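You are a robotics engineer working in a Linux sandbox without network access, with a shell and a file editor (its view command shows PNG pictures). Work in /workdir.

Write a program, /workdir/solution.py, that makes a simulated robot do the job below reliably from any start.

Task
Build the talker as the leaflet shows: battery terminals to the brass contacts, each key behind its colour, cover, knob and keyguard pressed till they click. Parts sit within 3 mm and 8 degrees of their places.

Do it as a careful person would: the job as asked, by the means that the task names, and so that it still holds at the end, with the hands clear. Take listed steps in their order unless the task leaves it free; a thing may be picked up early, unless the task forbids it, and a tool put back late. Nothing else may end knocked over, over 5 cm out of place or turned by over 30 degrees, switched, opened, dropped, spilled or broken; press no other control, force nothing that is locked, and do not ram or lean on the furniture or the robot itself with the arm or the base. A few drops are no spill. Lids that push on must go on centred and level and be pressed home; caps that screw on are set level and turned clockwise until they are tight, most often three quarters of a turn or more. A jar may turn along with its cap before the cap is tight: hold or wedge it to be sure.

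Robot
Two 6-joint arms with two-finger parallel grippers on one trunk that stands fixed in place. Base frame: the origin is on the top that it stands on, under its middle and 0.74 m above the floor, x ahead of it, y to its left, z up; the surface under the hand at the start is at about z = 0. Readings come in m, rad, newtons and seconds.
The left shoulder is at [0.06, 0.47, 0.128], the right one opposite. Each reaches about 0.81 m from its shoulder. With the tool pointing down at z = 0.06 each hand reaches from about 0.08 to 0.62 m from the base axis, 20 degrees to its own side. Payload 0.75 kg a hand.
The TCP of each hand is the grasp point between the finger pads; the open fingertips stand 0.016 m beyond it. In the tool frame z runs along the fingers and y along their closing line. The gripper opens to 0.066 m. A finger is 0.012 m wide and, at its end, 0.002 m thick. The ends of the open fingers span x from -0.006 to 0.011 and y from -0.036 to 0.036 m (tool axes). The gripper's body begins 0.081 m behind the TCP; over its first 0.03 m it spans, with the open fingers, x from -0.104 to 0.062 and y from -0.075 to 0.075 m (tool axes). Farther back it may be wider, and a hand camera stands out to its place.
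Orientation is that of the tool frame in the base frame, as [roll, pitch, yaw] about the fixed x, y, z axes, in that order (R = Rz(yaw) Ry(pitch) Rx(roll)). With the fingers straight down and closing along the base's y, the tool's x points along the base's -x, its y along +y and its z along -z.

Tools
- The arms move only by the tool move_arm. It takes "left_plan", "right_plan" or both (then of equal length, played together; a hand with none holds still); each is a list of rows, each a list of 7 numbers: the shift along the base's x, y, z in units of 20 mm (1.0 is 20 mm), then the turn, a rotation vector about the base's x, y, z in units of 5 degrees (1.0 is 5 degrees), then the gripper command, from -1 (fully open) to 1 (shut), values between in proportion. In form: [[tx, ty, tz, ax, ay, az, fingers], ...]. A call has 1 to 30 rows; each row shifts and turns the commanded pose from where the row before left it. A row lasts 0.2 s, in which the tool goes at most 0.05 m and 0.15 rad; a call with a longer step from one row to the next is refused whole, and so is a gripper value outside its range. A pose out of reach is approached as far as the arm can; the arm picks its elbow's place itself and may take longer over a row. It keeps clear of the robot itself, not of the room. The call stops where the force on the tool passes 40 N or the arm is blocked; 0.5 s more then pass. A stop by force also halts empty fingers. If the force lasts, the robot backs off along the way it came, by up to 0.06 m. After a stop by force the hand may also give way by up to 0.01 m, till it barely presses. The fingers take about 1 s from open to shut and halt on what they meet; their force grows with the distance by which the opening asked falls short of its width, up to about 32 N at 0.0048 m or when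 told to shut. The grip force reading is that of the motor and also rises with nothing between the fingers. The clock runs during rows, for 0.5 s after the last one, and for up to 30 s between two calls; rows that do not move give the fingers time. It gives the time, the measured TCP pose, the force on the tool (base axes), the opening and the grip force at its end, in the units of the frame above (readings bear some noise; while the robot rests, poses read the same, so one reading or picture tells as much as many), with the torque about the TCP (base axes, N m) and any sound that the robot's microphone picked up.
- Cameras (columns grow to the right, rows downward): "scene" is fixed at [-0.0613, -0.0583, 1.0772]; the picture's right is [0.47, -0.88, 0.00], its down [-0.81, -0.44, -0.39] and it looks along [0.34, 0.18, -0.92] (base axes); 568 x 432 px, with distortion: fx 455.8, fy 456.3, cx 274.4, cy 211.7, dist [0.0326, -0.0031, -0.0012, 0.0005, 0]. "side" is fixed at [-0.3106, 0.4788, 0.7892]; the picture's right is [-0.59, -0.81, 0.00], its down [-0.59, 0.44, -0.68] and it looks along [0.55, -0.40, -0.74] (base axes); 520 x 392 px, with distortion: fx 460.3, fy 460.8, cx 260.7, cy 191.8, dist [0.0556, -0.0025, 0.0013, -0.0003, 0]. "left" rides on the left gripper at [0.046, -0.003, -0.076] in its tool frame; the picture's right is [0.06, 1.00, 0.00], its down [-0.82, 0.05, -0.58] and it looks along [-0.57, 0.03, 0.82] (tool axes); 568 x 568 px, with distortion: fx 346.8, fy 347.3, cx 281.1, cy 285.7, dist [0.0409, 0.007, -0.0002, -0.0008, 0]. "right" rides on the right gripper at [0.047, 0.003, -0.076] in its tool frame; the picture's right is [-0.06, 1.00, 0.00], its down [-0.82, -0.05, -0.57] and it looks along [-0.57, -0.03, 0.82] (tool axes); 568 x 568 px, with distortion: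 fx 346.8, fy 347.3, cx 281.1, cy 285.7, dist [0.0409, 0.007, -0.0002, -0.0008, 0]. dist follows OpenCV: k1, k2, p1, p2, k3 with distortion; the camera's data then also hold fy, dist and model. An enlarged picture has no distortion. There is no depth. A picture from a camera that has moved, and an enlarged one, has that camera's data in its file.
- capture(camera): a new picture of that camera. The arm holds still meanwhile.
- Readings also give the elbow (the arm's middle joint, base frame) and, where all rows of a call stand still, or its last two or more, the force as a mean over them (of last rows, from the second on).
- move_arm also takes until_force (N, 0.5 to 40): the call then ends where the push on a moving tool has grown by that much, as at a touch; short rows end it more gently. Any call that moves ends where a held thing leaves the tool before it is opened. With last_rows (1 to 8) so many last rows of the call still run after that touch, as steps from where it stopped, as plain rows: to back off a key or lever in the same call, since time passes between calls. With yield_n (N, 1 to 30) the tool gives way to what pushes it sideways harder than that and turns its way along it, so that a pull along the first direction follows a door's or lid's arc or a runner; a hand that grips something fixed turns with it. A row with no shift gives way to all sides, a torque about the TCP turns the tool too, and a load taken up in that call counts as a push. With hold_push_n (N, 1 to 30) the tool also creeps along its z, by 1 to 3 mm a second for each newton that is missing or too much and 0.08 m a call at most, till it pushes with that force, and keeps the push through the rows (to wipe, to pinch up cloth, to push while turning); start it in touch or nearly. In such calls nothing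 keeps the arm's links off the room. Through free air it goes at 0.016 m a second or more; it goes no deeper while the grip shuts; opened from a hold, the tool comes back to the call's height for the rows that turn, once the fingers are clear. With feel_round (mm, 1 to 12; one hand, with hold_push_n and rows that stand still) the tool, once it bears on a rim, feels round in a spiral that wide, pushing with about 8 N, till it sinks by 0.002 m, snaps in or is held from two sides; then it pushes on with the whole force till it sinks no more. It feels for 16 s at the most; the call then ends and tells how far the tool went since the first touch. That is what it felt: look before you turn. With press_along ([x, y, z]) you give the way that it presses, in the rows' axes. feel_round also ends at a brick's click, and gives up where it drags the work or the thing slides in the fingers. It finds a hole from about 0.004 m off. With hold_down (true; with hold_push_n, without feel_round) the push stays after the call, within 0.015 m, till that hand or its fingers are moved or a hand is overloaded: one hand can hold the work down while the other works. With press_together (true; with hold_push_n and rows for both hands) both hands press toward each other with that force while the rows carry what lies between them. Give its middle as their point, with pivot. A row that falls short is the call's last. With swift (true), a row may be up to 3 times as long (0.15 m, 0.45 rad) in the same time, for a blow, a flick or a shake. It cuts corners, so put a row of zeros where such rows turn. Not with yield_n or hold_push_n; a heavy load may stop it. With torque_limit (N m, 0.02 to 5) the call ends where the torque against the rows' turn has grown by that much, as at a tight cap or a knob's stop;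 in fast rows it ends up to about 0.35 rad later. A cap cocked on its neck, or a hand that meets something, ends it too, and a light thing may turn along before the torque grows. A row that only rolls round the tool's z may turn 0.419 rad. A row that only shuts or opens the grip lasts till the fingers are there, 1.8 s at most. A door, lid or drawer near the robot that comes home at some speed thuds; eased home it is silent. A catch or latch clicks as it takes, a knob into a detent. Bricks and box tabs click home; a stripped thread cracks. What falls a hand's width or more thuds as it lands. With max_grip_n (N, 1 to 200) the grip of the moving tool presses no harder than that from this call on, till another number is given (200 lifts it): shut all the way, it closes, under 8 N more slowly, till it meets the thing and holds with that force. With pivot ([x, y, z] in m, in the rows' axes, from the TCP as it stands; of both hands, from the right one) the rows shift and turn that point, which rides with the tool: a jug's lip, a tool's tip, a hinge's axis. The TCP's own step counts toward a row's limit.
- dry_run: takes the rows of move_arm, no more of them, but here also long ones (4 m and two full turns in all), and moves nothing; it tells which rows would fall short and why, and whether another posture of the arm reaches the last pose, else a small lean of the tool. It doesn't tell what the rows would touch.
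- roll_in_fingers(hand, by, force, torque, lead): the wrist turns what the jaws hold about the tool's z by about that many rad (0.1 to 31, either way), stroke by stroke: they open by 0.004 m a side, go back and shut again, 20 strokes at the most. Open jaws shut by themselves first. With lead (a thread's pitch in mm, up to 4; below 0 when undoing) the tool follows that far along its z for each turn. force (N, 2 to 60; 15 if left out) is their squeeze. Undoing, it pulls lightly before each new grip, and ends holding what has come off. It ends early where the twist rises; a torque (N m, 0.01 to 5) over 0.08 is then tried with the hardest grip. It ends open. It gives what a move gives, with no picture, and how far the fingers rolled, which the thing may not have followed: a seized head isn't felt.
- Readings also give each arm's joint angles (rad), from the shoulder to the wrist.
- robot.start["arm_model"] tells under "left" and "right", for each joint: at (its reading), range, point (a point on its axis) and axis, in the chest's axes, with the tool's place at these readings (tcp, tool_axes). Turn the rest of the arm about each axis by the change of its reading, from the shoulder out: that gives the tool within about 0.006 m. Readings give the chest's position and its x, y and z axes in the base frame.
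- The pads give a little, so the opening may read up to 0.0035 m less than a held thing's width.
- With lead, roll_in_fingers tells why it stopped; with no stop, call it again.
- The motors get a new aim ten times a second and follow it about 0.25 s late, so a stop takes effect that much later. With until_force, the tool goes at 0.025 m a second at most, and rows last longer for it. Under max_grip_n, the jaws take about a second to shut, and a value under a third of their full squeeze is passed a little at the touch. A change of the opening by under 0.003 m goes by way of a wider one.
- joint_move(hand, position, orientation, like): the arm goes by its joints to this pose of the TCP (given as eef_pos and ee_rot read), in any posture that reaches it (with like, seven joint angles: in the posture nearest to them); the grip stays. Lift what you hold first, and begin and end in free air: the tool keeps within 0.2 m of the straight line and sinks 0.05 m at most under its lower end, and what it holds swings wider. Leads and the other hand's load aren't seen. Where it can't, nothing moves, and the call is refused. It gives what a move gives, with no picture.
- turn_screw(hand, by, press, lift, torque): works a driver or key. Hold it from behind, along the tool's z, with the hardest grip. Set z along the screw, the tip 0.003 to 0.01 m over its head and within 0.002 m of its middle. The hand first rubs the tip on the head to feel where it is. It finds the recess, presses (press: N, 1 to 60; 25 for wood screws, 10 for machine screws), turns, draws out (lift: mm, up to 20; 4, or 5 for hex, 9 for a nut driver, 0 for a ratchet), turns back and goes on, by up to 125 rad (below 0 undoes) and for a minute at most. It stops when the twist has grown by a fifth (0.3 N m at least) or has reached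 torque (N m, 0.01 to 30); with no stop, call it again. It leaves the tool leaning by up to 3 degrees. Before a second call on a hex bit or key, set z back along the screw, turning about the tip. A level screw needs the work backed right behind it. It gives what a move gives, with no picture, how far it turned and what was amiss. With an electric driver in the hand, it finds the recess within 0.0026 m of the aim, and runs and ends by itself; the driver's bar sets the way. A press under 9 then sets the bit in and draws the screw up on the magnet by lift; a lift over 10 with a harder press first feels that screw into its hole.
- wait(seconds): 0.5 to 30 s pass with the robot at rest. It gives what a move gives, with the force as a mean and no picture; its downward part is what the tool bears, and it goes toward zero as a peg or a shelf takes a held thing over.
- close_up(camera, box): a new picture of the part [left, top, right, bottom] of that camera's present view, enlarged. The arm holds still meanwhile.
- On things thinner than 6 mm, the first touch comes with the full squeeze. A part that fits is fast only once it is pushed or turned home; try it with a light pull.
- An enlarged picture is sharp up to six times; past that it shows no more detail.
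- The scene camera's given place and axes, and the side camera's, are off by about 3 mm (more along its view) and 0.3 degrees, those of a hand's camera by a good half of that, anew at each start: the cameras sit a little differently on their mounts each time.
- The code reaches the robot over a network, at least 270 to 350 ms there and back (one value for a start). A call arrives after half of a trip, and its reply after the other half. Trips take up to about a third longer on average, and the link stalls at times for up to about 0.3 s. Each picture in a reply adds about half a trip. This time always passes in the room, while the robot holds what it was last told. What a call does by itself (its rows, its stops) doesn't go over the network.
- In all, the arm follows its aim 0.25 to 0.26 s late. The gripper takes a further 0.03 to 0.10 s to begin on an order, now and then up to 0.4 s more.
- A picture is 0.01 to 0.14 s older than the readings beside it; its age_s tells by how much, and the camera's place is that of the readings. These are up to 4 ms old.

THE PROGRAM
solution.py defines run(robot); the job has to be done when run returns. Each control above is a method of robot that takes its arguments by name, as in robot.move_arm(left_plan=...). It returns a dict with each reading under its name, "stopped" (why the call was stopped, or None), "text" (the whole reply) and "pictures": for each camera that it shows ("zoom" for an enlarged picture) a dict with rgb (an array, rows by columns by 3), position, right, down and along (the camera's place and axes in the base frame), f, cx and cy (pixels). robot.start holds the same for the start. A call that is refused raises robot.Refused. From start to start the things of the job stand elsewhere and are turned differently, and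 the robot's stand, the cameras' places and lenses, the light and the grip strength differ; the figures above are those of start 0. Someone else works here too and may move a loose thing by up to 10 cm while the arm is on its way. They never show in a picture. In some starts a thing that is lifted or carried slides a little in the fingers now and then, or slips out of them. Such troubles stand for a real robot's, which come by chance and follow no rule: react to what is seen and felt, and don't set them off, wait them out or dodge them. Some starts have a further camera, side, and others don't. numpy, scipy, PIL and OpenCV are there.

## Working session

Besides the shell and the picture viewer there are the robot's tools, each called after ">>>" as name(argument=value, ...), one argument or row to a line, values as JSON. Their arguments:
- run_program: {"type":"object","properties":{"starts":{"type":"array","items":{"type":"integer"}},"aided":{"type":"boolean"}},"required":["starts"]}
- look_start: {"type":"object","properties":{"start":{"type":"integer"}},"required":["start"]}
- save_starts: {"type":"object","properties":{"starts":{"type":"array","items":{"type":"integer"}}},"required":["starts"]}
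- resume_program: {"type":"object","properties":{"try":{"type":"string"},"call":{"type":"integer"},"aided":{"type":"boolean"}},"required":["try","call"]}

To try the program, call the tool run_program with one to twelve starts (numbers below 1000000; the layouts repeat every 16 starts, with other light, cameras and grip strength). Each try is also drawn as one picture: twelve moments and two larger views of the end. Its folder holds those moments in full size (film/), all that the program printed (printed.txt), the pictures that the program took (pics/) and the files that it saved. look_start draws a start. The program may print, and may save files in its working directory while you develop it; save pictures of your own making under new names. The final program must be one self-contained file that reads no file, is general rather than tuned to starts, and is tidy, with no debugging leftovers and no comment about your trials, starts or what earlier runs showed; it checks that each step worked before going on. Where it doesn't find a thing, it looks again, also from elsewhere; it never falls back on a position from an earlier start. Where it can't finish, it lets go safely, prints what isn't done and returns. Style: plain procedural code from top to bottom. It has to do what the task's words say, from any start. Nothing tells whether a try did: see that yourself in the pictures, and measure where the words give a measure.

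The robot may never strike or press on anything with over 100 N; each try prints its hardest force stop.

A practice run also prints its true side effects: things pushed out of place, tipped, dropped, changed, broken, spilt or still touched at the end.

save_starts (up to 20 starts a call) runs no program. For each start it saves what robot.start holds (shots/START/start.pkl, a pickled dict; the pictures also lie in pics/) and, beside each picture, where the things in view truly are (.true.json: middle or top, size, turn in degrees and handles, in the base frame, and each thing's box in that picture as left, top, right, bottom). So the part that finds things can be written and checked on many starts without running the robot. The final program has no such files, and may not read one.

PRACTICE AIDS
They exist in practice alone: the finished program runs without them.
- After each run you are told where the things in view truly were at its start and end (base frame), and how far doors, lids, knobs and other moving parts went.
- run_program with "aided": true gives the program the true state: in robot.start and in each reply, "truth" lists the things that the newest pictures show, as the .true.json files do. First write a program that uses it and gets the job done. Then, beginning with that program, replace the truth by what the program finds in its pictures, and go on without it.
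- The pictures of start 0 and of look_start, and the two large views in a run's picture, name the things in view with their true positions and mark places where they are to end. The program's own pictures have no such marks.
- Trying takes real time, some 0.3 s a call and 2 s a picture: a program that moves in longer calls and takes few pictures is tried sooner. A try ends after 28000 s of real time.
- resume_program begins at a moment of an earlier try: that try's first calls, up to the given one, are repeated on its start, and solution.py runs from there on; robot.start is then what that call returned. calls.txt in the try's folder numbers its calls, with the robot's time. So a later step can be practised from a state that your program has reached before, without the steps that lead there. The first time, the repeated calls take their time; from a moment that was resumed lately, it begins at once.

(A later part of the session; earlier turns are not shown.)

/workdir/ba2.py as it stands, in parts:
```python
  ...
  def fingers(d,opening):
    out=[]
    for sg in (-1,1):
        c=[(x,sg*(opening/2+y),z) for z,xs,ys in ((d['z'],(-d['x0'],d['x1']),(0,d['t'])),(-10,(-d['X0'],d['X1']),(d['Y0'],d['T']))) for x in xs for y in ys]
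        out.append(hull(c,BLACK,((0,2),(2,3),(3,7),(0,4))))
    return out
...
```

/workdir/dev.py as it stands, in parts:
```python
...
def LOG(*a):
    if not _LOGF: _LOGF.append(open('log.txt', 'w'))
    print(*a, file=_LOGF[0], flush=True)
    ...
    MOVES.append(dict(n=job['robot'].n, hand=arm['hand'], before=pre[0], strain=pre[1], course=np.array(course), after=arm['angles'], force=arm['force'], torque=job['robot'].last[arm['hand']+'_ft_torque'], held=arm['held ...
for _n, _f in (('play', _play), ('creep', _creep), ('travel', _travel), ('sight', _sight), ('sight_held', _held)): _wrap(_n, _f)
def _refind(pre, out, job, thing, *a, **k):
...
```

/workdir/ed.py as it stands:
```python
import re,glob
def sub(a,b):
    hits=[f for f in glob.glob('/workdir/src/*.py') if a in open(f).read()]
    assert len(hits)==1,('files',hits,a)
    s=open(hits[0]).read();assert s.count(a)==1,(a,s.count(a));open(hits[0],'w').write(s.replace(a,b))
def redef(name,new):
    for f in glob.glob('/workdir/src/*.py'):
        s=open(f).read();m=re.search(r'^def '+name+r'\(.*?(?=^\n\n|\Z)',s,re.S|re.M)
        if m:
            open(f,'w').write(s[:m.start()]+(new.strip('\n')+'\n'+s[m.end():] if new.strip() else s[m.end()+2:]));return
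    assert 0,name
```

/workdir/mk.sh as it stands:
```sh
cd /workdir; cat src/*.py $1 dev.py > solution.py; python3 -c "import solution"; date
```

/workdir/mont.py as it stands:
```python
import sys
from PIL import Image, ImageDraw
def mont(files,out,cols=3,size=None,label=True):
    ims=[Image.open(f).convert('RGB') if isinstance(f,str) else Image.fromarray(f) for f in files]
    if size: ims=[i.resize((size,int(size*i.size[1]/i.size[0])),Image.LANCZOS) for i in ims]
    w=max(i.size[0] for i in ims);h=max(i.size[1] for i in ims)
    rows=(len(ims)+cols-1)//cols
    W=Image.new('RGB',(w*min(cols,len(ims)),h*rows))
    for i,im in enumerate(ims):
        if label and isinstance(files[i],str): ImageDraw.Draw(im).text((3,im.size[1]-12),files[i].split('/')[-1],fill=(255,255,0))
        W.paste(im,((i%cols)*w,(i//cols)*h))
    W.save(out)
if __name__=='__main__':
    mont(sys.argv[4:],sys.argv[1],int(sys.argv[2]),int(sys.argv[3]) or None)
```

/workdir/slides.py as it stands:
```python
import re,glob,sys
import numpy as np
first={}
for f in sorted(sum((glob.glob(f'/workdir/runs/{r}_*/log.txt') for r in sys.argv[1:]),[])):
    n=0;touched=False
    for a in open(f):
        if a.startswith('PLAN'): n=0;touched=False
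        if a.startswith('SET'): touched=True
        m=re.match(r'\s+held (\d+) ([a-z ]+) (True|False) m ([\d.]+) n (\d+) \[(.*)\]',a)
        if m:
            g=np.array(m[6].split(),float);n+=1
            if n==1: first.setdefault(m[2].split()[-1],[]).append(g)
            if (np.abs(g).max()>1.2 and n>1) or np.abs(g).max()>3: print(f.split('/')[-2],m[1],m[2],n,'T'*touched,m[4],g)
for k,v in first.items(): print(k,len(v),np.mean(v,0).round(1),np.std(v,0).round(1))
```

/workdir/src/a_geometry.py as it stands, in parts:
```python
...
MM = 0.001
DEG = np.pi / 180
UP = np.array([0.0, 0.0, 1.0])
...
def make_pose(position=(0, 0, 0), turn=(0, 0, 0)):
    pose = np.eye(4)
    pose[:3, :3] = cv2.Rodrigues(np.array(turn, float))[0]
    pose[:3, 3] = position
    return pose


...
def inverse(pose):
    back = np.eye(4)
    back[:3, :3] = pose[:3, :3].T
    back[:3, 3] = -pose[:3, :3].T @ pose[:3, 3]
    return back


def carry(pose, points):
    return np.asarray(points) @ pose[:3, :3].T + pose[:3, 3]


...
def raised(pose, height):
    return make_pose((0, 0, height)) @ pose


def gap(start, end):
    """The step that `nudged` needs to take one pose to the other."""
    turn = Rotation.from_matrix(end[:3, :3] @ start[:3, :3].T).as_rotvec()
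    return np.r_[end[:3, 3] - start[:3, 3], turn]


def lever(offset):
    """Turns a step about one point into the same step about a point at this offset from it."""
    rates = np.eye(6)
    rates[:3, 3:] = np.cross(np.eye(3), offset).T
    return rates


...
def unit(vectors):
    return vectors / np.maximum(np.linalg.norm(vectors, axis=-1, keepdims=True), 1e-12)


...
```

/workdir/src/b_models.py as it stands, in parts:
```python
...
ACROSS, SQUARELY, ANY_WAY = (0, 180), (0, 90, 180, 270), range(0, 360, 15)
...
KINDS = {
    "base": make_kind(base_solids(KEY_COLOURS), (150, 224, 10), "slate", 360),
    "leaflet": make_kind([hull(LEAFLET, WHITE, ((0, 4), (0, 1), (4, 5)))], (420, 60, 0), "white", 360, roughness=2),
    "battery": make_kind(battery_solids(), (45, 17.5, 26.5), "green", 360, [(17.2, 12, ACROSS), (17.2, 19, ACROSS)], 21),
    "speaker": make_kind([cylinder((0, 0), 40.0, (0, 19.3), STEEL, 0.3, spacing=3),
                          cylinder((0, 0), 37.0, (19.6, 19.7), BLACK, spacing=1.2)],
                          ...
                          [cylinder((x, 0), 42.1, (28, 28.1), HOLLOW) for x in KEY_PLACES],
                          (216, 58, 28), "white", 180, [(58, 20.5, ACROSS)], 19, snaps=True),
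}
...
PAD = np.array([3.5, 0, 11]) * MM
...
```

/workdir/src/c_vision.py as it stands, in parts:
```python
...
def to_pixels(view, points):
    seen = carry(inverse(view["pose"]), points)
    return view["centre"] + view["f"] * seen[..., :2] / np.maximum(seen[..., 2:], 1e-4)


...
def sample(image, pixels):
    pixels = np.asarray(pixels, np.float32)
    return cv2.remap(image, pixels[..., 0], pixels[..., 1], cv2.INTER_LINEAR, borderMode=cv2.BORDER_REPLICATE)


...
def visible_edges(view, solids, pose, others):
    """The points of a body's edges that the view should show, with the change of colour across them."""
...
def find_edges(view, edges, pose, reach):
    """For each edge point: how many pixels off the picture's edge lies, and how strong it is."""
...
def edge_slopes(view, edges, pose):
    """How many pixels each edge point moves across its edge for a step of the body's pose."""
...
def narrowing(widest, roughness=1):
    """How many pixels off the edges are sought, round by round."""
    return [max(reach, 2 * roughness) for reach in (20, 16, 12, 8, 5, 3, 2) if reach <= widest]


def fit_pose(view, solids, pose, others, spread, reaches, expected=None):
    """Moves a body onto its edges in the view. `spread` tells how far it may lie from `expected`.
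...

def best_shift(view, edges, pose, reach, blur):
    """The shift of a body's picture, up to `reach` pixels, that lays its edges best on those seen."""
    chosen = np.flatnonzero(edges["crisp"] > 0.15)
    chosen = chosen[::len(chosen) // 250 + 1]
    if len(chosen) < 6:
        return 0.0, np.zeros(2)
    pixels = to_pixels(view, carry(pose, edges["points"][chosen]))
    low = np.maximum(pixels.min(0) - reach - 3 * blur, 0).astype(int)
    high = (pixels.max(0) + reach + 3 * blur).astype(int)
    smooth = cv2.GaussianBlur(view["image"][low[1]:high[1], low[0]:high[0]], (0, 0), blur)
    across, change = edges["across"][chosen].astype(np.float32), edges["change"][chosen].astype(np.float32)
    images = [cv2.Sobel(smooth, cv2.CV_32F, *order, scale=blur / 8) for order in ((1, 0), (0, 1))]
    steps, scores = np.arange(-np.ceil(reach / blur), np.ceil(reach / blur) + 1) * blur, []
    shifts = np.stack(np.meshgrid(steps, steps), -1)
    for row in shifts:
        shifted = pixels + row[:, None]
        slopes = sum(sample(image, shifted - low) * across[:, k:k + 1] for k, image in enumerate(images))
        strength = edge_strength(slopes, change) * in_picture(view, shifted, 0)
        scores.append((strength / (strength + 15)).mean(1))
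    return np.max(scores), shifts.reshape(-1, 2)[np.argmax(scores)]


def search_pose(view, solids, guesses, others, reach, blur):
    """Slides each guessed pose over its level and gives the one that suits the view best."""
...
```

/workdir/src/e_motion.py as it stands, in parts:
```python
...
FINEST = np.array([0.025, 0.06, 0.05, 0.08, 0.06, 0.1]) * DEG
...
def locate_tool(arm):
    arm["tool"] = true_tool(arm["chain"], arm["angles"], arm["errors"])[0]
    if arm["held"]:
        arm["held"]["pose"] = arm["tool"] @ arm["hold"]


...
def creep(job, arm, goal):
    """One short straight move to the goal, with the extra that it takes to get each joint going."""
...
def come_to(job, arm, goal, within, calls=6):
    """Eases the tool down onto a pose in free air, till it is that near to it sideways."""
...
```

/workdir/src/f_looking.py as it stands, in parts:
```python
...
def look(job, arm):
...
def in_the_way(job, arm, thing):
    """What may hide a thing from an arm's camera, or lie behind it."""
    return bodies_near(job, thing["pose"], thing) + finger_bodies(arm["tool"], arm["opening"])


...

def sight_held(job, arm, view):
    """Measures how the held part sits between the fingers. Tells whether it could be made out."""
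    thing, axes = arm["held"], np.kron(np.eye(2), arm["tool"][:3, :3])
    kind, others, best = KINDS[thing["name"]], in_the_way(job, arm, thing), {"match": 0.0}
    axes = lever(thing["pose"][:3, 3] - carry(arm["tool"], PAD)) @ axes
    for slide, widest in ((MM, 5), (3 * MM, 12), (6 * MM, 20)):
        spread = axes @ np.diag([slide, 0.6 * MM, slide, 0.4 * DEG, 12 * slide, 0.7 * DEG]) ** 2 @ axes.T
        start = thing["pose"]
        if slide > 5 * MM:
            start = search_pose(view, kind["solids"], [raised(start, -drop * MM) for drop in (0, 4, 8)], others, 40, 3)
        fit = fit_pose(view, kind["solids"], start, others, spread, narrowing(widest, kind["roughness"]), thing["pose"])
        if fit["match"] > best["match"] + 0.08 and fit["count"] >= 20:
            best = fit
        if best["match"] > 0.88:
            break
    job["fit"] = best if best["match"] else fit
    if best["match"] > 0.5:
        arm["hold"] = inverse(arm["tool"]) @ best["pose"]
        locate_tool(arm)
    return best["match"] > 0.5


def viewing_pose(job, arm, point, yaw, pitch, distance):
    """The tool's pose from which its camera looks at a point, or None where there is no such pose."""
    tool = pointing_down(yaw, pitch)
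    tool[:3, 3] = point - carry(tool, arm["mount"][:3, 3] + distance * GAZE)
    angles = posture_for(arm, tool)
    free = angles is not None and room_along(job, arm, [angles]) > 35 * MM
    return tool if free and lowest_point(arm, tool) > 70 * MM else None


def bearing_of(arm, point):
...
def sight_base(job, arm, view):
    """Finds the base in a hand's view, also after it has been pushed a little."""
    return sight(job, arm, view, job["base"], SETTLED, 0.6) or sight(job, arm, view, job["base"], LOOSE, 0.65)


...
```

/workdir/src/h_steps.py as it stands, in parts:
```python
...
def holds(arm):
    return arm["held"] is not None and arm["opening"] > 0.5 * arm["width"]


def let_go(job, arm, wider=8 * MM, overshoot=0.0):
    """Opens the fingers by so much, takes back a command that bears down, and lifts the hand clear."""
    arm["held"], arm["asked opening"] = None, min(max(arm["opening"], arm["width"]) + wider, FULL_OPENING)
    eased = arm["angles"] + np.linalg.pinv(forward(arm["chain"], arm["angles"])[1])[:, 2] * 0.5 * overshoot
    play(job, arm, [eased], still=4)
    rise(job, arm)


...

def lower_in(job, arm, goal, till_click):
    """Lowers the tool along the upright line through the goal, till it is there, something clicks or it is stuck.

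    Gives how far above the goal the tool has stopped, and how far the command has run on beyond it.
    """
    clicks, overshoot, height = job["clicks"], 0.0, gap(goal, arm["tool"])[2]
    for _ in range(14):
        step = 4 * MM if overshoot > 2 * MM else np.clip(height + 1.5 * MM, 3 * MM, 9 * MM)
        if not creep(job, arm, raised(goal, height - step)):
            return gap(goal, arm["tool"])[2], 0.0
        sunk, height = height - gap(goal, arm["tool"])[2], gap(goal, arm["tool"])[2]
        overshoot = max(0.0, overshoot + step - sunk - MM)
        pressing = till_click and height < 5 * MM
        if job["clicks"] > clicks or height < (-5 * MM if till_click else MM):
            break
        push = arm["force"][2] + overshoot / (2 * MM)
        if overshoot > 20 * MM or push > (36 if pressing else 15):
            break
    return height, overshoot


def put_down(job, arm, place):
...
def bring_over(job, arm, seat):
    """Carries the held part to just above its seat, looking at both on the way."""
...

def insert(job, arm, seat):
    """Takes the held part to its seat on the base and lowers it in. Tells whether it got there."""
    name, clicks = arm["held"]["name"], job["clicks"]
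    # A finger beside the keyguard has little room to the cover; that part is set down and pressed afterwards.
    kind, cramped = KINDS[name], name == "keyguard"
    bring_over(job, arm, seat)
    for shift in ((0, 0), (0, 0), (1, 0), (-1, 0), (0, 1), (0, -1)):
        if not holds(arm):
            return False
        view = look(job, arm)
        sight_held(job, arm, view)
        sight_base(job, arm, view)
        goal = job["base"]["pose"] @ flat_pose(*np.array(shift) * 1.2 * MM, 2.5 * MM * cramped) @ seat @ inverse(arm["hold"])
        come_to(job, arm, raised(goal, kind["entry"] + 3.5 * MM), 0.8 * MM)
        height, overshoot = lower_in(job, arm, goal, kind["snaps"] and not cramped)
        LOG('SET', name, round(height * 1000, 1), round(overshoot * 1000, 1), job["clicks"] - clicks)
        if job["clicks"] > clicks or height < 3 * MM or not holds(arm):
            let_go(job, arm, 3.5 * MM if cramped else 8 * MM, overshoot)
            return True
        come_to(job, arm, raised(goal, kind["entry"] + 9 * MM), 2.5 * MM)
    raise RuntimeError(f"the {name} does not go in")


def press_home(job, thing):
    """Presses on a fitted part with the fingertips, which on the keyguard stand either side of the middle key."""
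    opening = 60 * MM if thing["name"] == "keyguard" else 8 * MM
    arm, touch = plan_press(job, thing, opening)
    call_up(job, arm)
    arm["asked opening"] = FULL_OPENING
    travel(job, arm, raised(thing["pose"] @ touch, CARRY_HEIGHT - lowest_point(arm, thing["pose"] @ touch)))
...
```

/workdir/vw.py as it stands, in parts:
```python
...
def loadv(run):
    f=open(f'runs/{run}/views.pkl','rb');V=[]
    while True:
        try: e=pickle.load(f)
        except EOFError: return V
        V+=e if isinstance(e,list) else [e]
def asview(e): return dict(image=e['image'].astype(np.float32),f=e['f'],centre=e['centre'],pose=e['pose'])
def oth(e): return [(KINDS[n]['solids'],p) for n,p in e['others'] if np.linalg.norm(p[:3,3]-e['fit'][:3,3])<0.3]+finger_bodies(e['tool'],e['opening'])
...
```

View /workdir/pics/m.png

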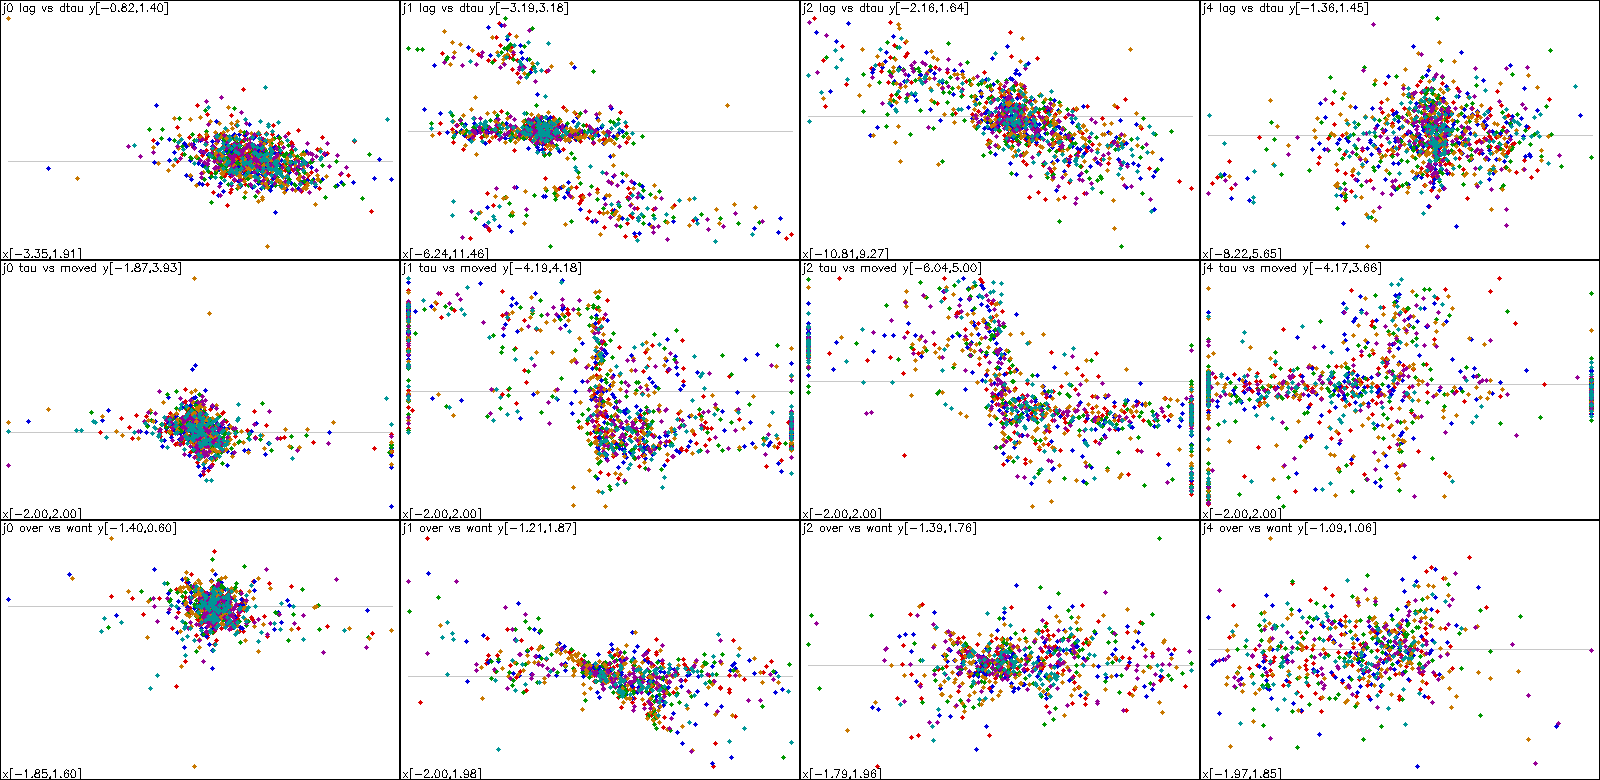

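```bash
cd /workdir && cat > t15.py <<'EOF'
from lib import *
rows=pickle.load(open('rows.pkl','rb'))
for a,b in zip(rows,rows[1:]):
    b['prev']=(a['got']-a['want']) if (a['s'],a['h'])==(b['s'],b['h']) and b['id']-a['id']<=2 else np.zeros(6)
R=[r for r in rows[1:] if r['F'][2]<7 and np.linalg.norm((r['J']@r['want'])[:3])<0.012]
A={k:np.array([r[k] for r in R]) for k in R[0]};print(len(R))
Y=(A['got']-A['want'])/DEG;res=np.zeros_like(Y)
for j in range(6):
    X=np.c_[A['want'][:,j]/DEG,np.sign(A['want'][:,j])*(abs(A['want'][:,j])>FINEST[j]),A['strain'][:,j]/DEG,A['t0'][:,j],A['prev'][:,j]/DEG,np.ones(len(Y))]
    c=np.linalg.lstsq(X,Y[:,j],rcond=None)[0];res[:,j]=Y[:,j]-X@c
    print(j,'want,sign,strain,tau,prev,1',c.round(3),'sd',Y[:,j].std().round(3),res[:,j].std().round(3))
def cart(Y):
    d=np.einsum('nij,nj->ni',A['J'],Y*DEG)[:,:3]*1000;t=unit(A['J'][:,:3,0]);r=np.cross(t,UP)
    return np.array([(d*t).sum(1).std(),(d*r).sum(1).std(),d[:,2].std()])
print('tang rad z',cart(Y),cart(res))
X=np.c_[A['want']/DEG,np.sign(A['want'])*(abs(A['want'])>FINEST),A['strain']/DEG,A['t0'],A['prev']/DEG,np.ones(len(Y))]
print(cart(Y-X@np.linalg.lstsq(X,Y,rcond=None)[0]))
print(np.corrcoef(res.T))
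EOF
python3 t15.py
```

```text
681
0 want,sign,strain,tau,prev,1 [-0.01 -0.    0.06 -0.07  0.14  0.  ] sd 0.118 0.112
1 want,sign,strain,tau,prev,1 [-0.12 -0.11  0.12 -0.02  0.1   0.01] sd 0.261 0.212
2 want,sign,strain,tau,prev,1 [-0.05  0.07 -0.31 -0.07 -0.    0.02] sd 0.307 0.277
3 want,sign,strain,tau,prev,1 [-0.04 -0.03  0.22 -0.03 -0.15 -0.  ] sd 0.188 0.185
4 want,sign,strain,tau,prev,1 [-0.04  0.02  0.36  0.03 -0.16 -0.01] sd 0.294 0.279
5 want,sign,strain,tau,prev,1 [-0.07  0.03  0.18 -0.42 -0.04 -0.01] sd 0.25 0.246
tang rad z [0.92 0.94 2.  ] [0.86 0.88 1.83]
[0.83 0.79 1.59]
[[ 1.   -0.01  0.02 -0.31 -0.08  0.45]
 [-0.01  1.   -0.38 -0.16  0.32  0.1 ]
 [ 0.02 -0.38  1.    0.05 -0.75  0.01]
 [-0.31 -0.16  0.05  1.   -0.05 -0.59]
 [-0.08  0.32 -0.75 -0.05  1.    0.  ]
 [ 0.45  0.1   0.01 -0.59  0.    1.  ]]
```

```bash
cd /workdir && cat >> t15.py <<'EOF'
print('----')
R=[r for r in rows[1:] if r['F'][2]<7]
A={k:np.array([r[k] for r in R]) for k in R[0]}
d=np.einsum('nij,nj->ni',A['J'],A['got']-A['want'])*1000;t=unit(A['J'][:,:3,0]);T=(d[:,:3]*t).sum(1)
for n in range(1,11):
    k=A['n']==n
    if k.sum(): print(n,k.sum(),T[k].std().round(2),np.median(abs(T[k])).round(2),(d[k,5].std()/1000/DEG).round(2))
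for s in set(A['s']): print(s,T[A['s']==s].std().round(2),end='; ')
# moves without rows
D=[]
for run in sorted(glob.glob('runs/018_*')):
    for m in pickle.load(open(run+'/moves.pkl','rb')):
        if not len(m['course']): D.append((m['after']-m['before'])/DEG)
print(np.std(D,0))
k=(abs(A['cmd'][:,0])<1e-9)&(A['n']<4);print(k.sum(),A['got'][k,0].std()/DEG,np.sort(abs(A['got'][k,0]/DEG))[::10])
EOF
python3 t15.py | sed -n '/----/,$p'
```

```text
----
1 19 0.65 0.32 0.13
2 329 0.71 0.45 0.19
3 320 1.08 0.46 0.18
4 40 1.39 0.7 0.22
5 85 0.87 0.61 0.21
6 40 0.88 0.63 0.23
7 92 0.87 0.59 0.26
8 60 1.42 0.71 0.26
9 69 0.79 0.48 0.25
3 0.9; 4 0.99; 6 0.81; 7 1.3; 11 0.63; 13 0.73; [0.09 0.1  0.13 0.18 0.14 0.28]
128 0.07357835109781827 [0.   0.   0.01 0.01 0.02 0.03 0.03 0.05 0.06 0.06 0.08 0.12 0.15]
```

```bash
cd /workdir && python3 - <<'EOF'
from ed import *
sub('''def best_shift(''','''def outline_share(view, solids, pose, others):
    """At how much of a body's outline the view shows an edge of whatever colours, as far as that tells its height."""
    edges = visible_edges(view, solids, pose, others)
    if len(edges["points"]) < 8:
        return 0.0
    pixels = to_pixels(view, carry(pose, edges["points"]))
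    before, after = sample(view["image"], [pixels - 2.5 * edges["across"], pixels + 2.5 * edges["across"]])
    offsets, strength = find_edges(view, {**edges, "change": after - before}, pose, 3)
    weights = edges["crisp"] * np.abs(edge_slopes(view, edges, pose)[:, 2])
    return np.average((np.abs(offsets) < 1.5) & (strength > 2.5), weights=weights)


def best_shift(''')
EOF
cat > t16.py <<'EOF'
from vw import *
import collections
D=collections.defaultdict(list)
for run in sys.argv[1:]:
  for run in glob.glob('runs/'+run):
    prev=None
    for e in loadv(run[5:]):
        if e['mode']=='rest' and e['name']!='base': prev=None
        if e['mode']=='held':
            if prev is not None:
                S=[outline_share(asview(e),KINDS[e['name']]['solids'],raised(e['tool']@prev,d*MM),oth(e)) for d in (0,2,4,7)]
                D[e['name'].split()[-1]].append(S)
                if S[0]<0.6: print(run[5:],e['id'],e['name'],np.round(S,2))
            else: prev=inverse(e['tool'])@e['thing']
for k,v in D.items(): v=np.array(v);print(k,np.percentile(v[:,0],[10,50]),'slid',np.percentile(v[:,1:],90,axis=0))
EOF
python3 t16.py '01[368]*'
```

```text
018_start7 226 switch [0.5  0.15 0.08 0.05]
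018_start7 238 switch [0.5  0.11 0.04 0.05]
018_start7 252 switch [0.47 0.1  0.05 0.01]
018_start3 49 battery [0.28 0.15 0.06 0.04]
016_start2 99 cover [0.29 0.31 0.16 0.17]
016_start2 102 cover [0.35 0.36 0.2  0.14]
016_start2 128 knob [0.59 0.51 0.21 0.3 ]
016_start2 330 keyguard [0.37 0.2  0.22 0.11]
016_start14 73 speaker [0.57 0.28 0.04 0.13]
016_start14 130 knob [0.6  0.48 0.35 0.2 ]
016_start5 76 speaker [0.58 0.19 0.45 0.25]
016_start5 79 speaker [0.54 0.21 0.44 0.28]
016_start5 130 knob [0.57 0.49 0.32 0.27]
016_start5 134 knob [0.54 0.37 0.2  0.22]
016_start5 332 keyguard [0.55 0.57 0.13 0.21]
018_start13 49 battery [0.52 0.26 0.15 0.16]
018_start13 52 battery [0.53 0.47 0.16 0.05]
018_start13 136 knob [0.59 0.53 0.33 0.34]
018_start6 324 keyguard [0.25 0.44 0.41 0.11]
016_start0 172 switch [0.52 0.45 0.17 0.31]
016_start0 175 switch [0.33 0.29 0.25 0.22]
016_start0 250 green key [0.47 0.32 0.33 0.35]
016_start0 260 green key [0.28 0.32 0.22 0.32]
013_start1 126 knob [0.39 0.17 0.15 0.06]
013_start1 129 knob [0.44 0.19 0.16 0.31]
013_start1 264 green key [0.18 0.23 0.09 0.13]
013_start1 266 green key [0.27 0.33 0.23 0.27]
013_start0 46 battery [0.42 0.27 0.15 0.1 ]
013_start0 49 battery [0.37 0.26 0.18 0.09]
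battery [0.52 0.82] slid [0.63 0.5  0.42]
speaker [0.61 0.86] slid [0.64 0.45 0.31]
cover [0.98 1.  ] slid [0.25 0.22 0.2 ]
knob [0.55 0.65] slid [0.56 0.38 0.38]
switch [0.79 0.94] slid [0.41 0.38 0.32]
key [0.9  0.94] slid [0.43 0.51 0.42]
keyguard [0.61 0.97] slid [0.29 0.21 0.14]
```

```bash
cd /workdir && python3 - <<'EOF'
from ed import *
redef('sight_held','''
def sight_held(job, arm, view):
    """Measures how the held part sits between the fingers. Tells whether it could be made out."""
    pose, kind, others = arm["held"]["pose"], KINDS[arm["held"]["name"]], in_the_way(job, arm, arm["held"])
    share = outline_share(view, kind["solids"], pose, others)
    job["fit"] = {"pose": pose, "match": share, "count": -1}
    if share > 0.72:
        return True
    axes = lever(pose[:3, 3] - carry(arm["tool"], PAD)) @ np.kron(np.eye(2), arm["tool"][:3, :3])
    best, best_score = None, max(0.9, 0.35 + share)
    for slide, widest in ((MM, 5), (3 * MM, 12), (6 * MM, 20)):
        spread = axes @ np.diag([slide, 0.6 * MM, slide, 0.4 * DEG, 12 * slide, 0.7 * DEG]) ** 2 @ axes.T
        start = pose
        if slide > 5 * MM:
            start = search_pose(view, kind["solids"], [raised(pose, -drop * MM) for drop in (0, 4, 8)], others, 30, 3)
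        fit = fit_pose(view, kind["solids"], start, others, spread, narrowing(widest, kind["roughness"]), pose)
        score = fit["match"] + outline_share(view, kind["solids"], fit["pose"], others)
        if score > best_score and fit["count"] >= 20:
            best, best_score = fit["pose"], score + 0.2
            job["fit"] = fit
        if best_score > 1.7:
            break
    if best is None:
        return False
    # The distance is told poorly, so it is chosen to suit a part that slides down more readily than sideways.
    ray, stiffness = unit(pose[:3, 3] - view["pose"][:3, 3]), np.array([9.0, 9.0, 0.25])
    excess = (ray * stiffness) @ gap(pose, best)[:3] / ((ray * stiffness) @ ray + 1)
    arm["hold"] = inverse(arm["tool"]) @ make_pose(-excess * ray) @ best
    locate_tool(arm)
    return True
''')
redef('lower_in','''
def lower_in(job, arm, goal, till_click):
    """Lowers the tool along the upright line through the goal, till it is there, something clicks or it is stuck.

    Gives how far above the goal the tool has stopped, and how far the command has run on beyond it.
    """
    clicks, overshoot, height = job["clicks"], 0.0, gap(goal, arm["tool"])[2]
    for _ in range(14):
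        if job["clicks"] > clicks or height < (-5 * MM if till_click else MM):
            break
        # Friction blurs both signs of touch, the force and the lag behind the command, so they are added up.
        push = arm["force"][2] + overshoot / (2 * MM)
        if overshoot > 20 * MM or push > (36 if till_click and height < 5 * MM else 15):
            break
        step = 4 * MM if overshoot > 2 * MM else np.clip(height + 1.5 * MM, 3 * MM, 9 * MM)
        if not creep(job, arm, raised(goal, height - step)):
            return gap(goal, arm["tool"])[2], 0.0
        sunk, height = height - gap(goal, arm["tool"])[2], gap(goal, arm["tool"])[2]
        overshoot = max(0.0, overshoot + step - sunk - MM)
    return height, overshoot
''')
redef('insert','''
def insert(job, arm, seat):
    """Takes the held part to its seat on the base and lowers it in. Tells whether it got there."""
    name, clicks = arm["held"]["name"], job["clicks"]
    # A finger beside the keyguard has little room to the cover; that part is set down and pressed afterwards.
    kind, cramped = KINDS[name], name == "keyguard"
    bring_over(job, arm, seat)
    for _ in range(4):
        if not holds(arm):
            return False
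        view = look(job, arm)
        sight_held(job, arm, view)
        sight_base(job, arm, view)
        goal = raised(job["base"]["pose"] @ seat @ inverse(arm["hold"]), 3 * MM * cramped)
        if name == "battery":
            past_contacts = make_pose(1.5 * MM * job["base"]["pose"][:3, 1]) @ raised(goal, 13 * MM)
            come_to(job, arm, raised(past_contacts, 11 * MM), 1.2 * MM)
            lower_in(job, arm, past_contacts, False)
        else:
            come_to(job, arm, raised(goal, kind["entry"] + 3.5 * MM), 0.9 * MM)
        height, overshoot = lower_in(job, arm, goal, kind["snaps"] and not cramped)
        LOG('SET', name, round(height * 1000, 1), round(overshoot * 1000, 1), job["clicks"] - clicks)
        if job["clicks"] > clicks or height < 3 * MM or not holds(arm):
            let_go(job, arm, 3.5 * MM if cramped else 8 * MM, overshoot)
            return True
        creep(job, arm, raised(arm["tool"], overshoot + 6 * MM))
        come_to(job, arm, raised(goal, max(kind["entry"], height) + 9 * MM), 2.5 * MM)
    raise RuntimeError(f"the {name} does not go in")
''')
sub('[(58, 20.5, ACROSS)], 19,','[(58, 20.5, ACROSS)], 16,')
EOF
sed -i "s/n (\\\\d+)/n (-?\\\\d+)/" slides.py; grep -n "held" slides.py; bash mk.sh
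```

```text
9:        m=re.match(r'\s+held (\d+) ([a-z ]+) (True|False) m ([\d.]+) n (-?\d+) \[(.*)\]',a)
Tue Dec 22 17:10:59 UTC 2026
```

>>> run_program(
  starts=[8,9,10,12,15,17,18],
  aided=true,
)

```text
start 8: the program ran to its end; ended at 806 s after 355 calls; force stops 0; side effects: none; picture: runs/019_start8/film.png
truly, at the start (base frame, m): block battery middle [0.246, 0.242, 0.013], turned -69.0 degrees; small speaker middle [0.185, 0.055, 0.01], turned -122.0 degrees; key switch middle [0.097, 0.282, 0.013], turned -53.0 degrees; blue key middle [0.205, -0.139, 0.013], turned -54.0 degrees; key switch middle [0.111, 0.048, 0.013], turned 16.0 degrees; green key middle [0.292, -0.353, 0.013], turned -179.0 degrees; key switch middle [0.164, 0.315, 0.013], turned -108.0 degrees; red key middle [0.31, -0.176, 0.013], turned 42.0 degrees; speaker cover middle [0.42, 0.33, 0.017], turned -96.0 degrees; volume knob middle [0.341, 0.328, 0.01], turned -129.0 degrees; keyguard middle [0.41, -0.25, 0.014], turned 82.0 degrees
truly, at the end (base frame, m): block battery middle [0.359, 0.078, 0.023], turned -90.0 degrees; small speaker middle [0.359, 0.002, 0.02], turned -106.0 degrees; key switch middle [0.292, 0.02, 0.023], turned -90.0 degrees; blue key middle [0.292, 0.088, 0.041], turned -55.0 degrees; key switch middle [0.293, -0.047, 0.023], turned 90.0 degrees; green key middle [0.292, 0.02, 0.041], turned -165.0 degrees; key switch middle [0.293, 0.088, 0.023], turned 180.0 degrees; red key middle [0.293, -0.047, 0.041], turned 43.0 degrees; speaker cover middle [0.359, 0.02, 0.027], turned -90.0 degrees; volume knob middle [0.359, -0.054, 0.054], turned -159.0 degrees; keyguard middle [0.293, 0.021, 0.024], turned 90.0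 degrees
The talker is built.

start 9: the program ran to its end; ended at 840 s after 372 calls; force stops 0; side effects: none; picture: runs/019_start9/film.png
truly, at the start (base frame, m): block battery middle [0.14, 0.088, 0.013], turned -70.0 degrees; small speaker middle [0.408, -0.035, 0.01], turned -39.0 degrees; key switch middle [0.254, 0.271, 0.013], turned 52.0 degrees; blue key middle [0.169, -0.332, 0.013], turned -176.0 degrees; key switch middle [0.1, 0.162, 0.013], turned 38.0 degrees; green key middle [0.193, -0.42, 0.013], turned -65.0 degrees; key switch middle [0.257, 0.176, 0.013], turned -23.0 degrees; red key middle [0.12, -0.23, 0.013], turned -93.0 degrees; speaker cover middle [0.403, 0.231, 0.017], turned -105.0 degrees; volume knob middle [0.061, 0.297, 0.01], turned -3.0 degrees; keyguard middle [0.351, -0.29, 0.014], turned -107.0 degrees; talker base middle [0.267, -0.03, 0.028], turned -90.0 degrees; leaflet middle [0.575, -0.078, 0.133], turned -90.0 degrees
truly, at the end (base frame, m): block battery middle [0.308, 0.029, 0.023], turned -90.0 degrees; small speaker middle [0.308, -0.047, 0.02], turned -135.0 degrees; key switch middle [0.242, 0.039, 0.023], turned 0.0 degrees; blue key middle [0.242, 0.039, 0.041], turned -26.0 degrees; key switch middle [0.243, -0.097, 0.023], turned 0.0 degrees; green key middle [0.242, -0.029, 0.041], turned -36.0 degrees; key switch middle [0.242, -0.029, 0.023], turned -90.0 degrees; red key middle [0.243, -0.097, 0.041], turned -122.0 degrees; speaker cover middle [0.308, -0.029, 0.027], turned -90.0 degrees; volume knob middle [0.309, -0.103, 0.054], turned -123.0 degrees; keyguard middle [0.242, -0.029, 0.024], turned -90.0 degrees
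The talker is built.

start 10: the program ran to its end; ended at 802 s after 339 calls; force stops 0; side effects: none; picture: runs/019_start10/film.png
truly, at the start (base frame, m): block battery middle [0.227, 0.253, 0.013], turned -92.0 degrees; small speaker middle [0.449, 0.471, 0.01], turned 162.0 degrees; key switch middle [0.188, -0.019, 0.013], turned -155.0 degrees; blue key middle [0.207, -0.238, 0.013], turned -96.0 degrees; key switch middle [0.092, 0.336, 0.013], turned -3.0 degrees; green key middle [0.209, -0.422, 0.013], turned 12.0 degrees; key switch middle [0.312, 0.403, 0.013], turned -103.0 degrees; red key middle [0.302, -0.145, 0.013], turned -74.0 degrees; speaker cover middle [0.484, 0.245, 0.017], turned -153.0 degrees; volume knob middle [0.17, 0.299, 0.01], turned -126.0 degrees; keyguard middle [0.384, -0.222, 0.014], turned -91.0 degrees; leaflet middle [0.599, -0.083, 0.133], turned -86.0 degrees
truly, at the end (base frame, m): block battery middle [0.36, 0.076, 0.023], turned -90.0 degrees; small speaker middle [0.36, 0.001, 0.02], turned 115.0 degrees; key switch middle [0.294, -0.049, 0.023], turned 180.0 degrees; blue key middle [0.294, 0.086, 0.041], turned -156.0 degrees; key switch middle [0.294, 0.019, 0.023], turned 180.0 degrees; green key middle [0.294, 0.018, 0.041], turned -152.0 degrees; key switch middle [0.294, 0.087, 0.023], turned 180.0 degrees; red key middle [0.294, -0.05, 0.041], turned -89.0 degrees; speaker cover middle [0.36, 0.019, 0.027], turned -90.0 degrees; volume knob middle [0.36, -0.055, 0.054], turned 25.0 degrees; keyguard middle [0.294, 0.019, 0.024], turned -90.0 degrees
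The talker is built.

start 12: the program ran to its end; ended at 812 s after 360 calls; force stops 0; side effects: none; picture: runs/019_start12/film.png
truly, at the start (base frame, m): block battery middle [0.287, 0.251, 0.013], turned -10.0 degrees; small speaker middle [0.138, 0.257, 0.01], turned -44.0 degrees; key switch middle [0.194, -0.022, 0.013], turned -166.0 degrees; blue key middle [0.152, -0.191, 0.013], turned -106.0 degrees; key switch middle [0.165, 0.124, 0.013], turned -100.0 degrees; green key middle [0.212, -0.459, 0.013], turned -109.0 degrees; key switch middle [0.274, 0.452, 0.013], turned 125.0 degrees; red key middle [0.247, -0.164, 0.013], turned -177.0 degrees; speaker cover middle [0.42, 0.311, 0.017], turned -93.0 degrees; volume knob middle [0.237, 0.295, 0.01], turned 4.0 degrees; keyguard middle [0.338, -0.242, 0.014], turned -92.0 degrees; talker base middle [0.317, 0.02, 0.028], turned -90.0 degrees; leaflet middle [0.624, 0.027, 0.133], turned -90.0 degrees
truly, at the end (base frame, m): block battery middle [0.357, 0.079, 0.023], turned -90.0 degrees; small speaker middle [0.358, 0.003, 0.02], turned -135.0 degrees; key switch middle [0.292, -0.047, 0.023], turned -179.0 degrees; blue key middle [0.29, 0.088, 0.041], turned -121.0 degrees; key switch middle [0.292, 0.021, 0.023], turned -89.0 degrees; green key middle [0.291, 0.021, 0.041], turned 86.0 degrees; key switch middle [0.29, 0.088, 0.023], turned 1.0 degrees; red key middle [0.292, -0.047, 0.041], turned 168.0 degrees; speaker cover middle [0.357, 0.022, 0.027], turned -89.0 degrees; volume knob middle [0.358, -0.052, 0.054], turned -176.0 degrees; keyguard middle [0.291, 0.021, 0.024], turned -89.0 degrees
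The talker is built.

start 15: the program ran to its end; ended at 731 s after 320 calls; force stops 0; side effects: none; picture: runs/019_start15/film.png
truly, at the start (base frame, m): block battery middle [0.193, 0.124, 0.013], turned -67.0 degrees; small speaker middle [0.241, 0.2, 0.01], turned 15.0 degrees; key switch middle [0.184, 0.445, 0.013], turned -32.0 degrees; blue key middle [0.188, -0.196, 0.013], turned -161.0 degrees; key switch middle [0.053, 0.11, 0.013], turned 130.0 degrees; green key middle [0.312, -0.46, 0.013], turned 155.0 degrees; key switch middle [0.509, 0.298, 0.013], turned 34.0 degrees; red key middle [0.302, -0.198, 0.013], turned -63.0 degrees; speaker cover middle [0.395, 0.314, 0.017], turned -107.0 degrees; volume knob middle [0.284, 0.26, 0.01], turned 169.0 degrees; keyguard middle [0.403, -0.253, 0.014], turned -78.0 degrees; talker base middle [0.317, 0.02, 0.028], turned -90.0 degrees; leaflet middle [0.605, -0.021, 0.133], turned -95.0 degrees
truly, at the end (base frame, m): block battery middle [0.358, 0.08, 0.023], turned -90.0 degrees; small speaker middle [0.358, 0.003, 0.02], turned 15.0 degrees; key switch middle [0.292, 0.09, 0.023], turned -90.0 degrees; blue key middle [0.292, 0.089, 0.041], turned -161.0 degrees; key switch middle [0.292, -0.046, 0.023], turned 180.0 degrees; green key middle [0.292, 0.021, 0.041], turned -176.0 degrees; key switch middle [0.292, 0.022, 0.023], turned -90.0 degrees; red key middle [0.292, -0.047, 0.041], turned -63.0 degrees; speaker cover middle [0.358, 0.022, 0.027], turned -90.0 degrees; volume knob middle [0.358, -0.052, 0.054], turned 154.0 degrees; keyguard middle [0.292, 0.022, 0.024], turned -90.0 degrees
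The talker is built.

start 17: the program ran to its end; ended at 798 s after 337 calls; force stops 0; side effects: none; picture: runs/019_start17/film.png
truly, at the start (base frame, m): block battery middle [0.1, 0.12, 0.013], turned -128.0 degrees; small speaker middle [0.107, -0.109, 0.01], turned -98.0 degrees; key switch middle [0.161, 0.213, 0.013], turned -137.0 degrees; blue key middle [0.121, -0.242, 0.013], turned 148.0 degrees; key switch middle [0.419, -0.035, 0.013], turned 55.0 degrees; green key middle [0.192, -0.409, 0.013], turned -68.0 degrees; key switch middle [0.239, 0.22, 0.013], turned -17.0 degrees; red key middle [0.202, -0.212, 0.013], turned -108.0 degrees; speaker cover middle [0.437, 0.247, 0.017], turned -62.0 degrees; volume knob middle [0.293, 0.315, 0.01], turned -167.0 degrees; keyguard middle [0.369, -0.274, 0.014], turned -91.0 degrees; talker base middle [0.267, -0.03, 0.028], turned -90.0 degrees; leaflet middle [0.556, -0.096, 0.133], turned -88.0 degrees
truly, at the end (base frame, m): block battery middle [0.309, 0.028, 0.023], turned -90.0 degrees; small speaker middle [0.309, -0.048, 0.02], turned -113.0 degrees; key switch middle [0.242, -0.03, 0.023], turned -180.0 degrees; blue key middle [0.242, 0.037, 0.041], turned -92.0 degrees; key switch middle [0.243, -0.098, 0.023], turned 90.0 degrees; green key middle [0.242, -0.031, 0.041], turned -53.0 degrees; key switch middle [0.242, 0.038, 0.023], turned -90.0 degrees; red key middle [0.242, -0.099, 0.041], turned -124.0 degrees; speaker cover middle [0.309, -0.03, 0.027], turned -90.0 degrees; volume knob middle [0.309, -0.104, 0.054], turned -17.0 degrees; keyguard middle [0.243, -0.03, 0.024], turned -90.0 degrees
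The talker is built.

start 18: the program ran to its end; ended at 763 s after 329 calls; force stops 0; side effects: none; picture: runs/019_start18/film.png
truly, at the start (base frame, m): block battery middle [0.202, 0.136, 0.013], turned -46.0 degrees; small speaker middle [0.024, 0.093, 0.01], turned 14.0 degrees; key switch middle [0.208, 0.271, 0.013], turned 122.0 degrees; blue key middle [0.116, -0.214, 0.013], turned -65.0 degrees; key switch middle [0.205, 0.202, 0.013], turned -94.0 degrees; green key middle [0.221, -0.428, 0.013], turned -61.0 degrees; key switch middle [0.387, 0.04, 0.013], turned -1.0 degrees; red key middle [0.133, -0.101, 0.013], turned -99.0 degrees; speaker cover middle [0.342, 0.264, 0.017], turned -93.0 degrees; volume knob middle [0.238, 0.316, 0.01], turned -92.0 degrees; keyguard middle [0.337, -0.341, 0.014], turned -75.0 degrees; talker base middle [0.267, -0.03, 0.028], turned -90.0 degrees; leaflet middle [0.551, -0.012, 0.133], turned -92.0 degrees
truly, at the end (base frame, m): block battery middle [0.309, 0.029, 0.023], turned -90.0 degrees; small speaker middle [0.309, -0.047, 0.02], turned 30.0 degrees; key switch middle [0.242, 0.039, 0.023], turned 90.0 degrees; blue key middle [0.242, 0.039, 0.041], turned -95.0 degrees; key switch middle [0.243, -0.029, 0.023], turned 0.0 degrees; green key middle [0.243, -0.029, 0.041], turned -32.0 degrees; key switch middle [0.243, -0.097, 0.023], turned 0.0 degrees; red key middle [0.243, -0.097, 0.041], turned -129.0 degrees; speaker cover middle [0.309, -0.029, 0.027], turned -90.0 degrees; volume knob middle [0.309, -0.103, 0.054], turned 43.0 degrees; keyguard middle [0.243, -0.029, 0.024], turned -90.0 degrees
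The talker is built.
```

```bash
cd /workdir; python3 sm.py 019; python3 slides.py 019 | head -n -7
```

```text
== 019_start10
labels ['blue', 'green', 'red'] ['switch'] | BAND 598 0.93 0.01
  plain: bat spe cov kno swi swi swi blu gre red key | END 848 317 MB 77
== 019_start12
labels ['blue', 'green', 'red'] ['switch'] | BAND 607 0.94 0.0
  plain: bat(3.6,0.5) spe cov kno swi swi swi blu gre red key | END 888 317 MB 79
== 019_start15
PLAN switch 4.17 left 20 9.00 | !! 189 ["left hand out of reach, approached as far as the arm can: row 5 (row 5: the arm would meet the robot's body; s" | SET 1.0 0.0 0 | OK[0 0.1 0.0 -0.1 0.1 0.1]
  plain:  bat spe cov kno swi swi blu gre red key | END 785 317 MB 70
== 019_start17
PLAN knob 4.41 left 30 22.5 | sight 115 knob False m 0.00 n 0  | REFIND 115 knob [296.2 317.2 0.0] | FOUND 118 [([200.5, 305.4])]
  plain:  bat spe cov kno swi swi swi blu gre red key | END 886 317 MB 79
== 019_start18
PLAN green key 0.9 right 10 39.6 | SET -0.8 0.0 0 | sight 265 green key False m 0.48 n 55  | OK[0.3 3.0 -2.8 -5.1 2.9 -0.2] | OK[-0.6 0.5 0.1 0.0 -0.2 0]
  plain:  bat spe cov kno swi swi swi blu red key | END 820 317 MB 70
== 019_start8
labels ['blue', 'green', 'red'] ['switch'] | BAND 621 0.93 0.0
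PLAN keyguard 0.52 right 10 58.0 | sight 312 keyguard False m 0.15 n 37  | REFIND 312 keyguard [417.8 -244.6 0.0] | FOUND 315 [([341.9, -221.0])]
  plain: bat spe cov kno swi swi(4.2,-0.2) swi blu gre red key | END 899 317 MB 85
== 019_start9
PLAN speaker 1.63 right 10 40.0 | sight 66 speaker False m 0.00 n 0  | REFIND 66 speaker [411.7 -31.4 0.0] | FOUND 69 [([446.4, -117.7])]
  plain:  bat spe cov kno swi swi swi blu gre red key(9.1,6.0,-1.8)P | END 935 317 MB 74
019_start10 311 keyguard 2  0.92 [-0.3 -0.   1.5 -0.   0.  -0.1]
019_start12 46 battery 2  0.58 [ 6.5  0.3 -3.9  0.   0.2  0.1]
019_start12 49 battery 3  0.85 [-3.5 -0.7  0.3  0.1  0.9 -0.2]
019_start12 59 battery 4 T 0.64 [ 4.3 -0.5 -2.9  0.1  1.2 -0.3]
019_start12 109 cover 1  1.00 [ 0.  -0.1  4.5  0.1  0.1  0.5]
019_start15 97 cover 2  0.98 [-0.4  0.   1.5  0.1 -0.  -0. ]
019_start15 292 keyguard 2  0.94 [ 0.1  0.1  2.6 -0.2 -0.3 -0. ]
019_start18 310 keyguard 3  0.98 [ 0.7 -0.  -1.5 -0.1 -0.   0. ]
019_start8 73 speaker 2  0.79 [-0.3  0.   1.3 -0.1  0.5  0. ]
019_start9 338 keyguard 4 T 0.95 [ 1.9  0.  -0.1 -0.1  3.3 -0. ]
019_start9 351 keyguard 5 T 0.98 [ 1.9  0.2 -2.2 -0.2  2.6  0.1]
```

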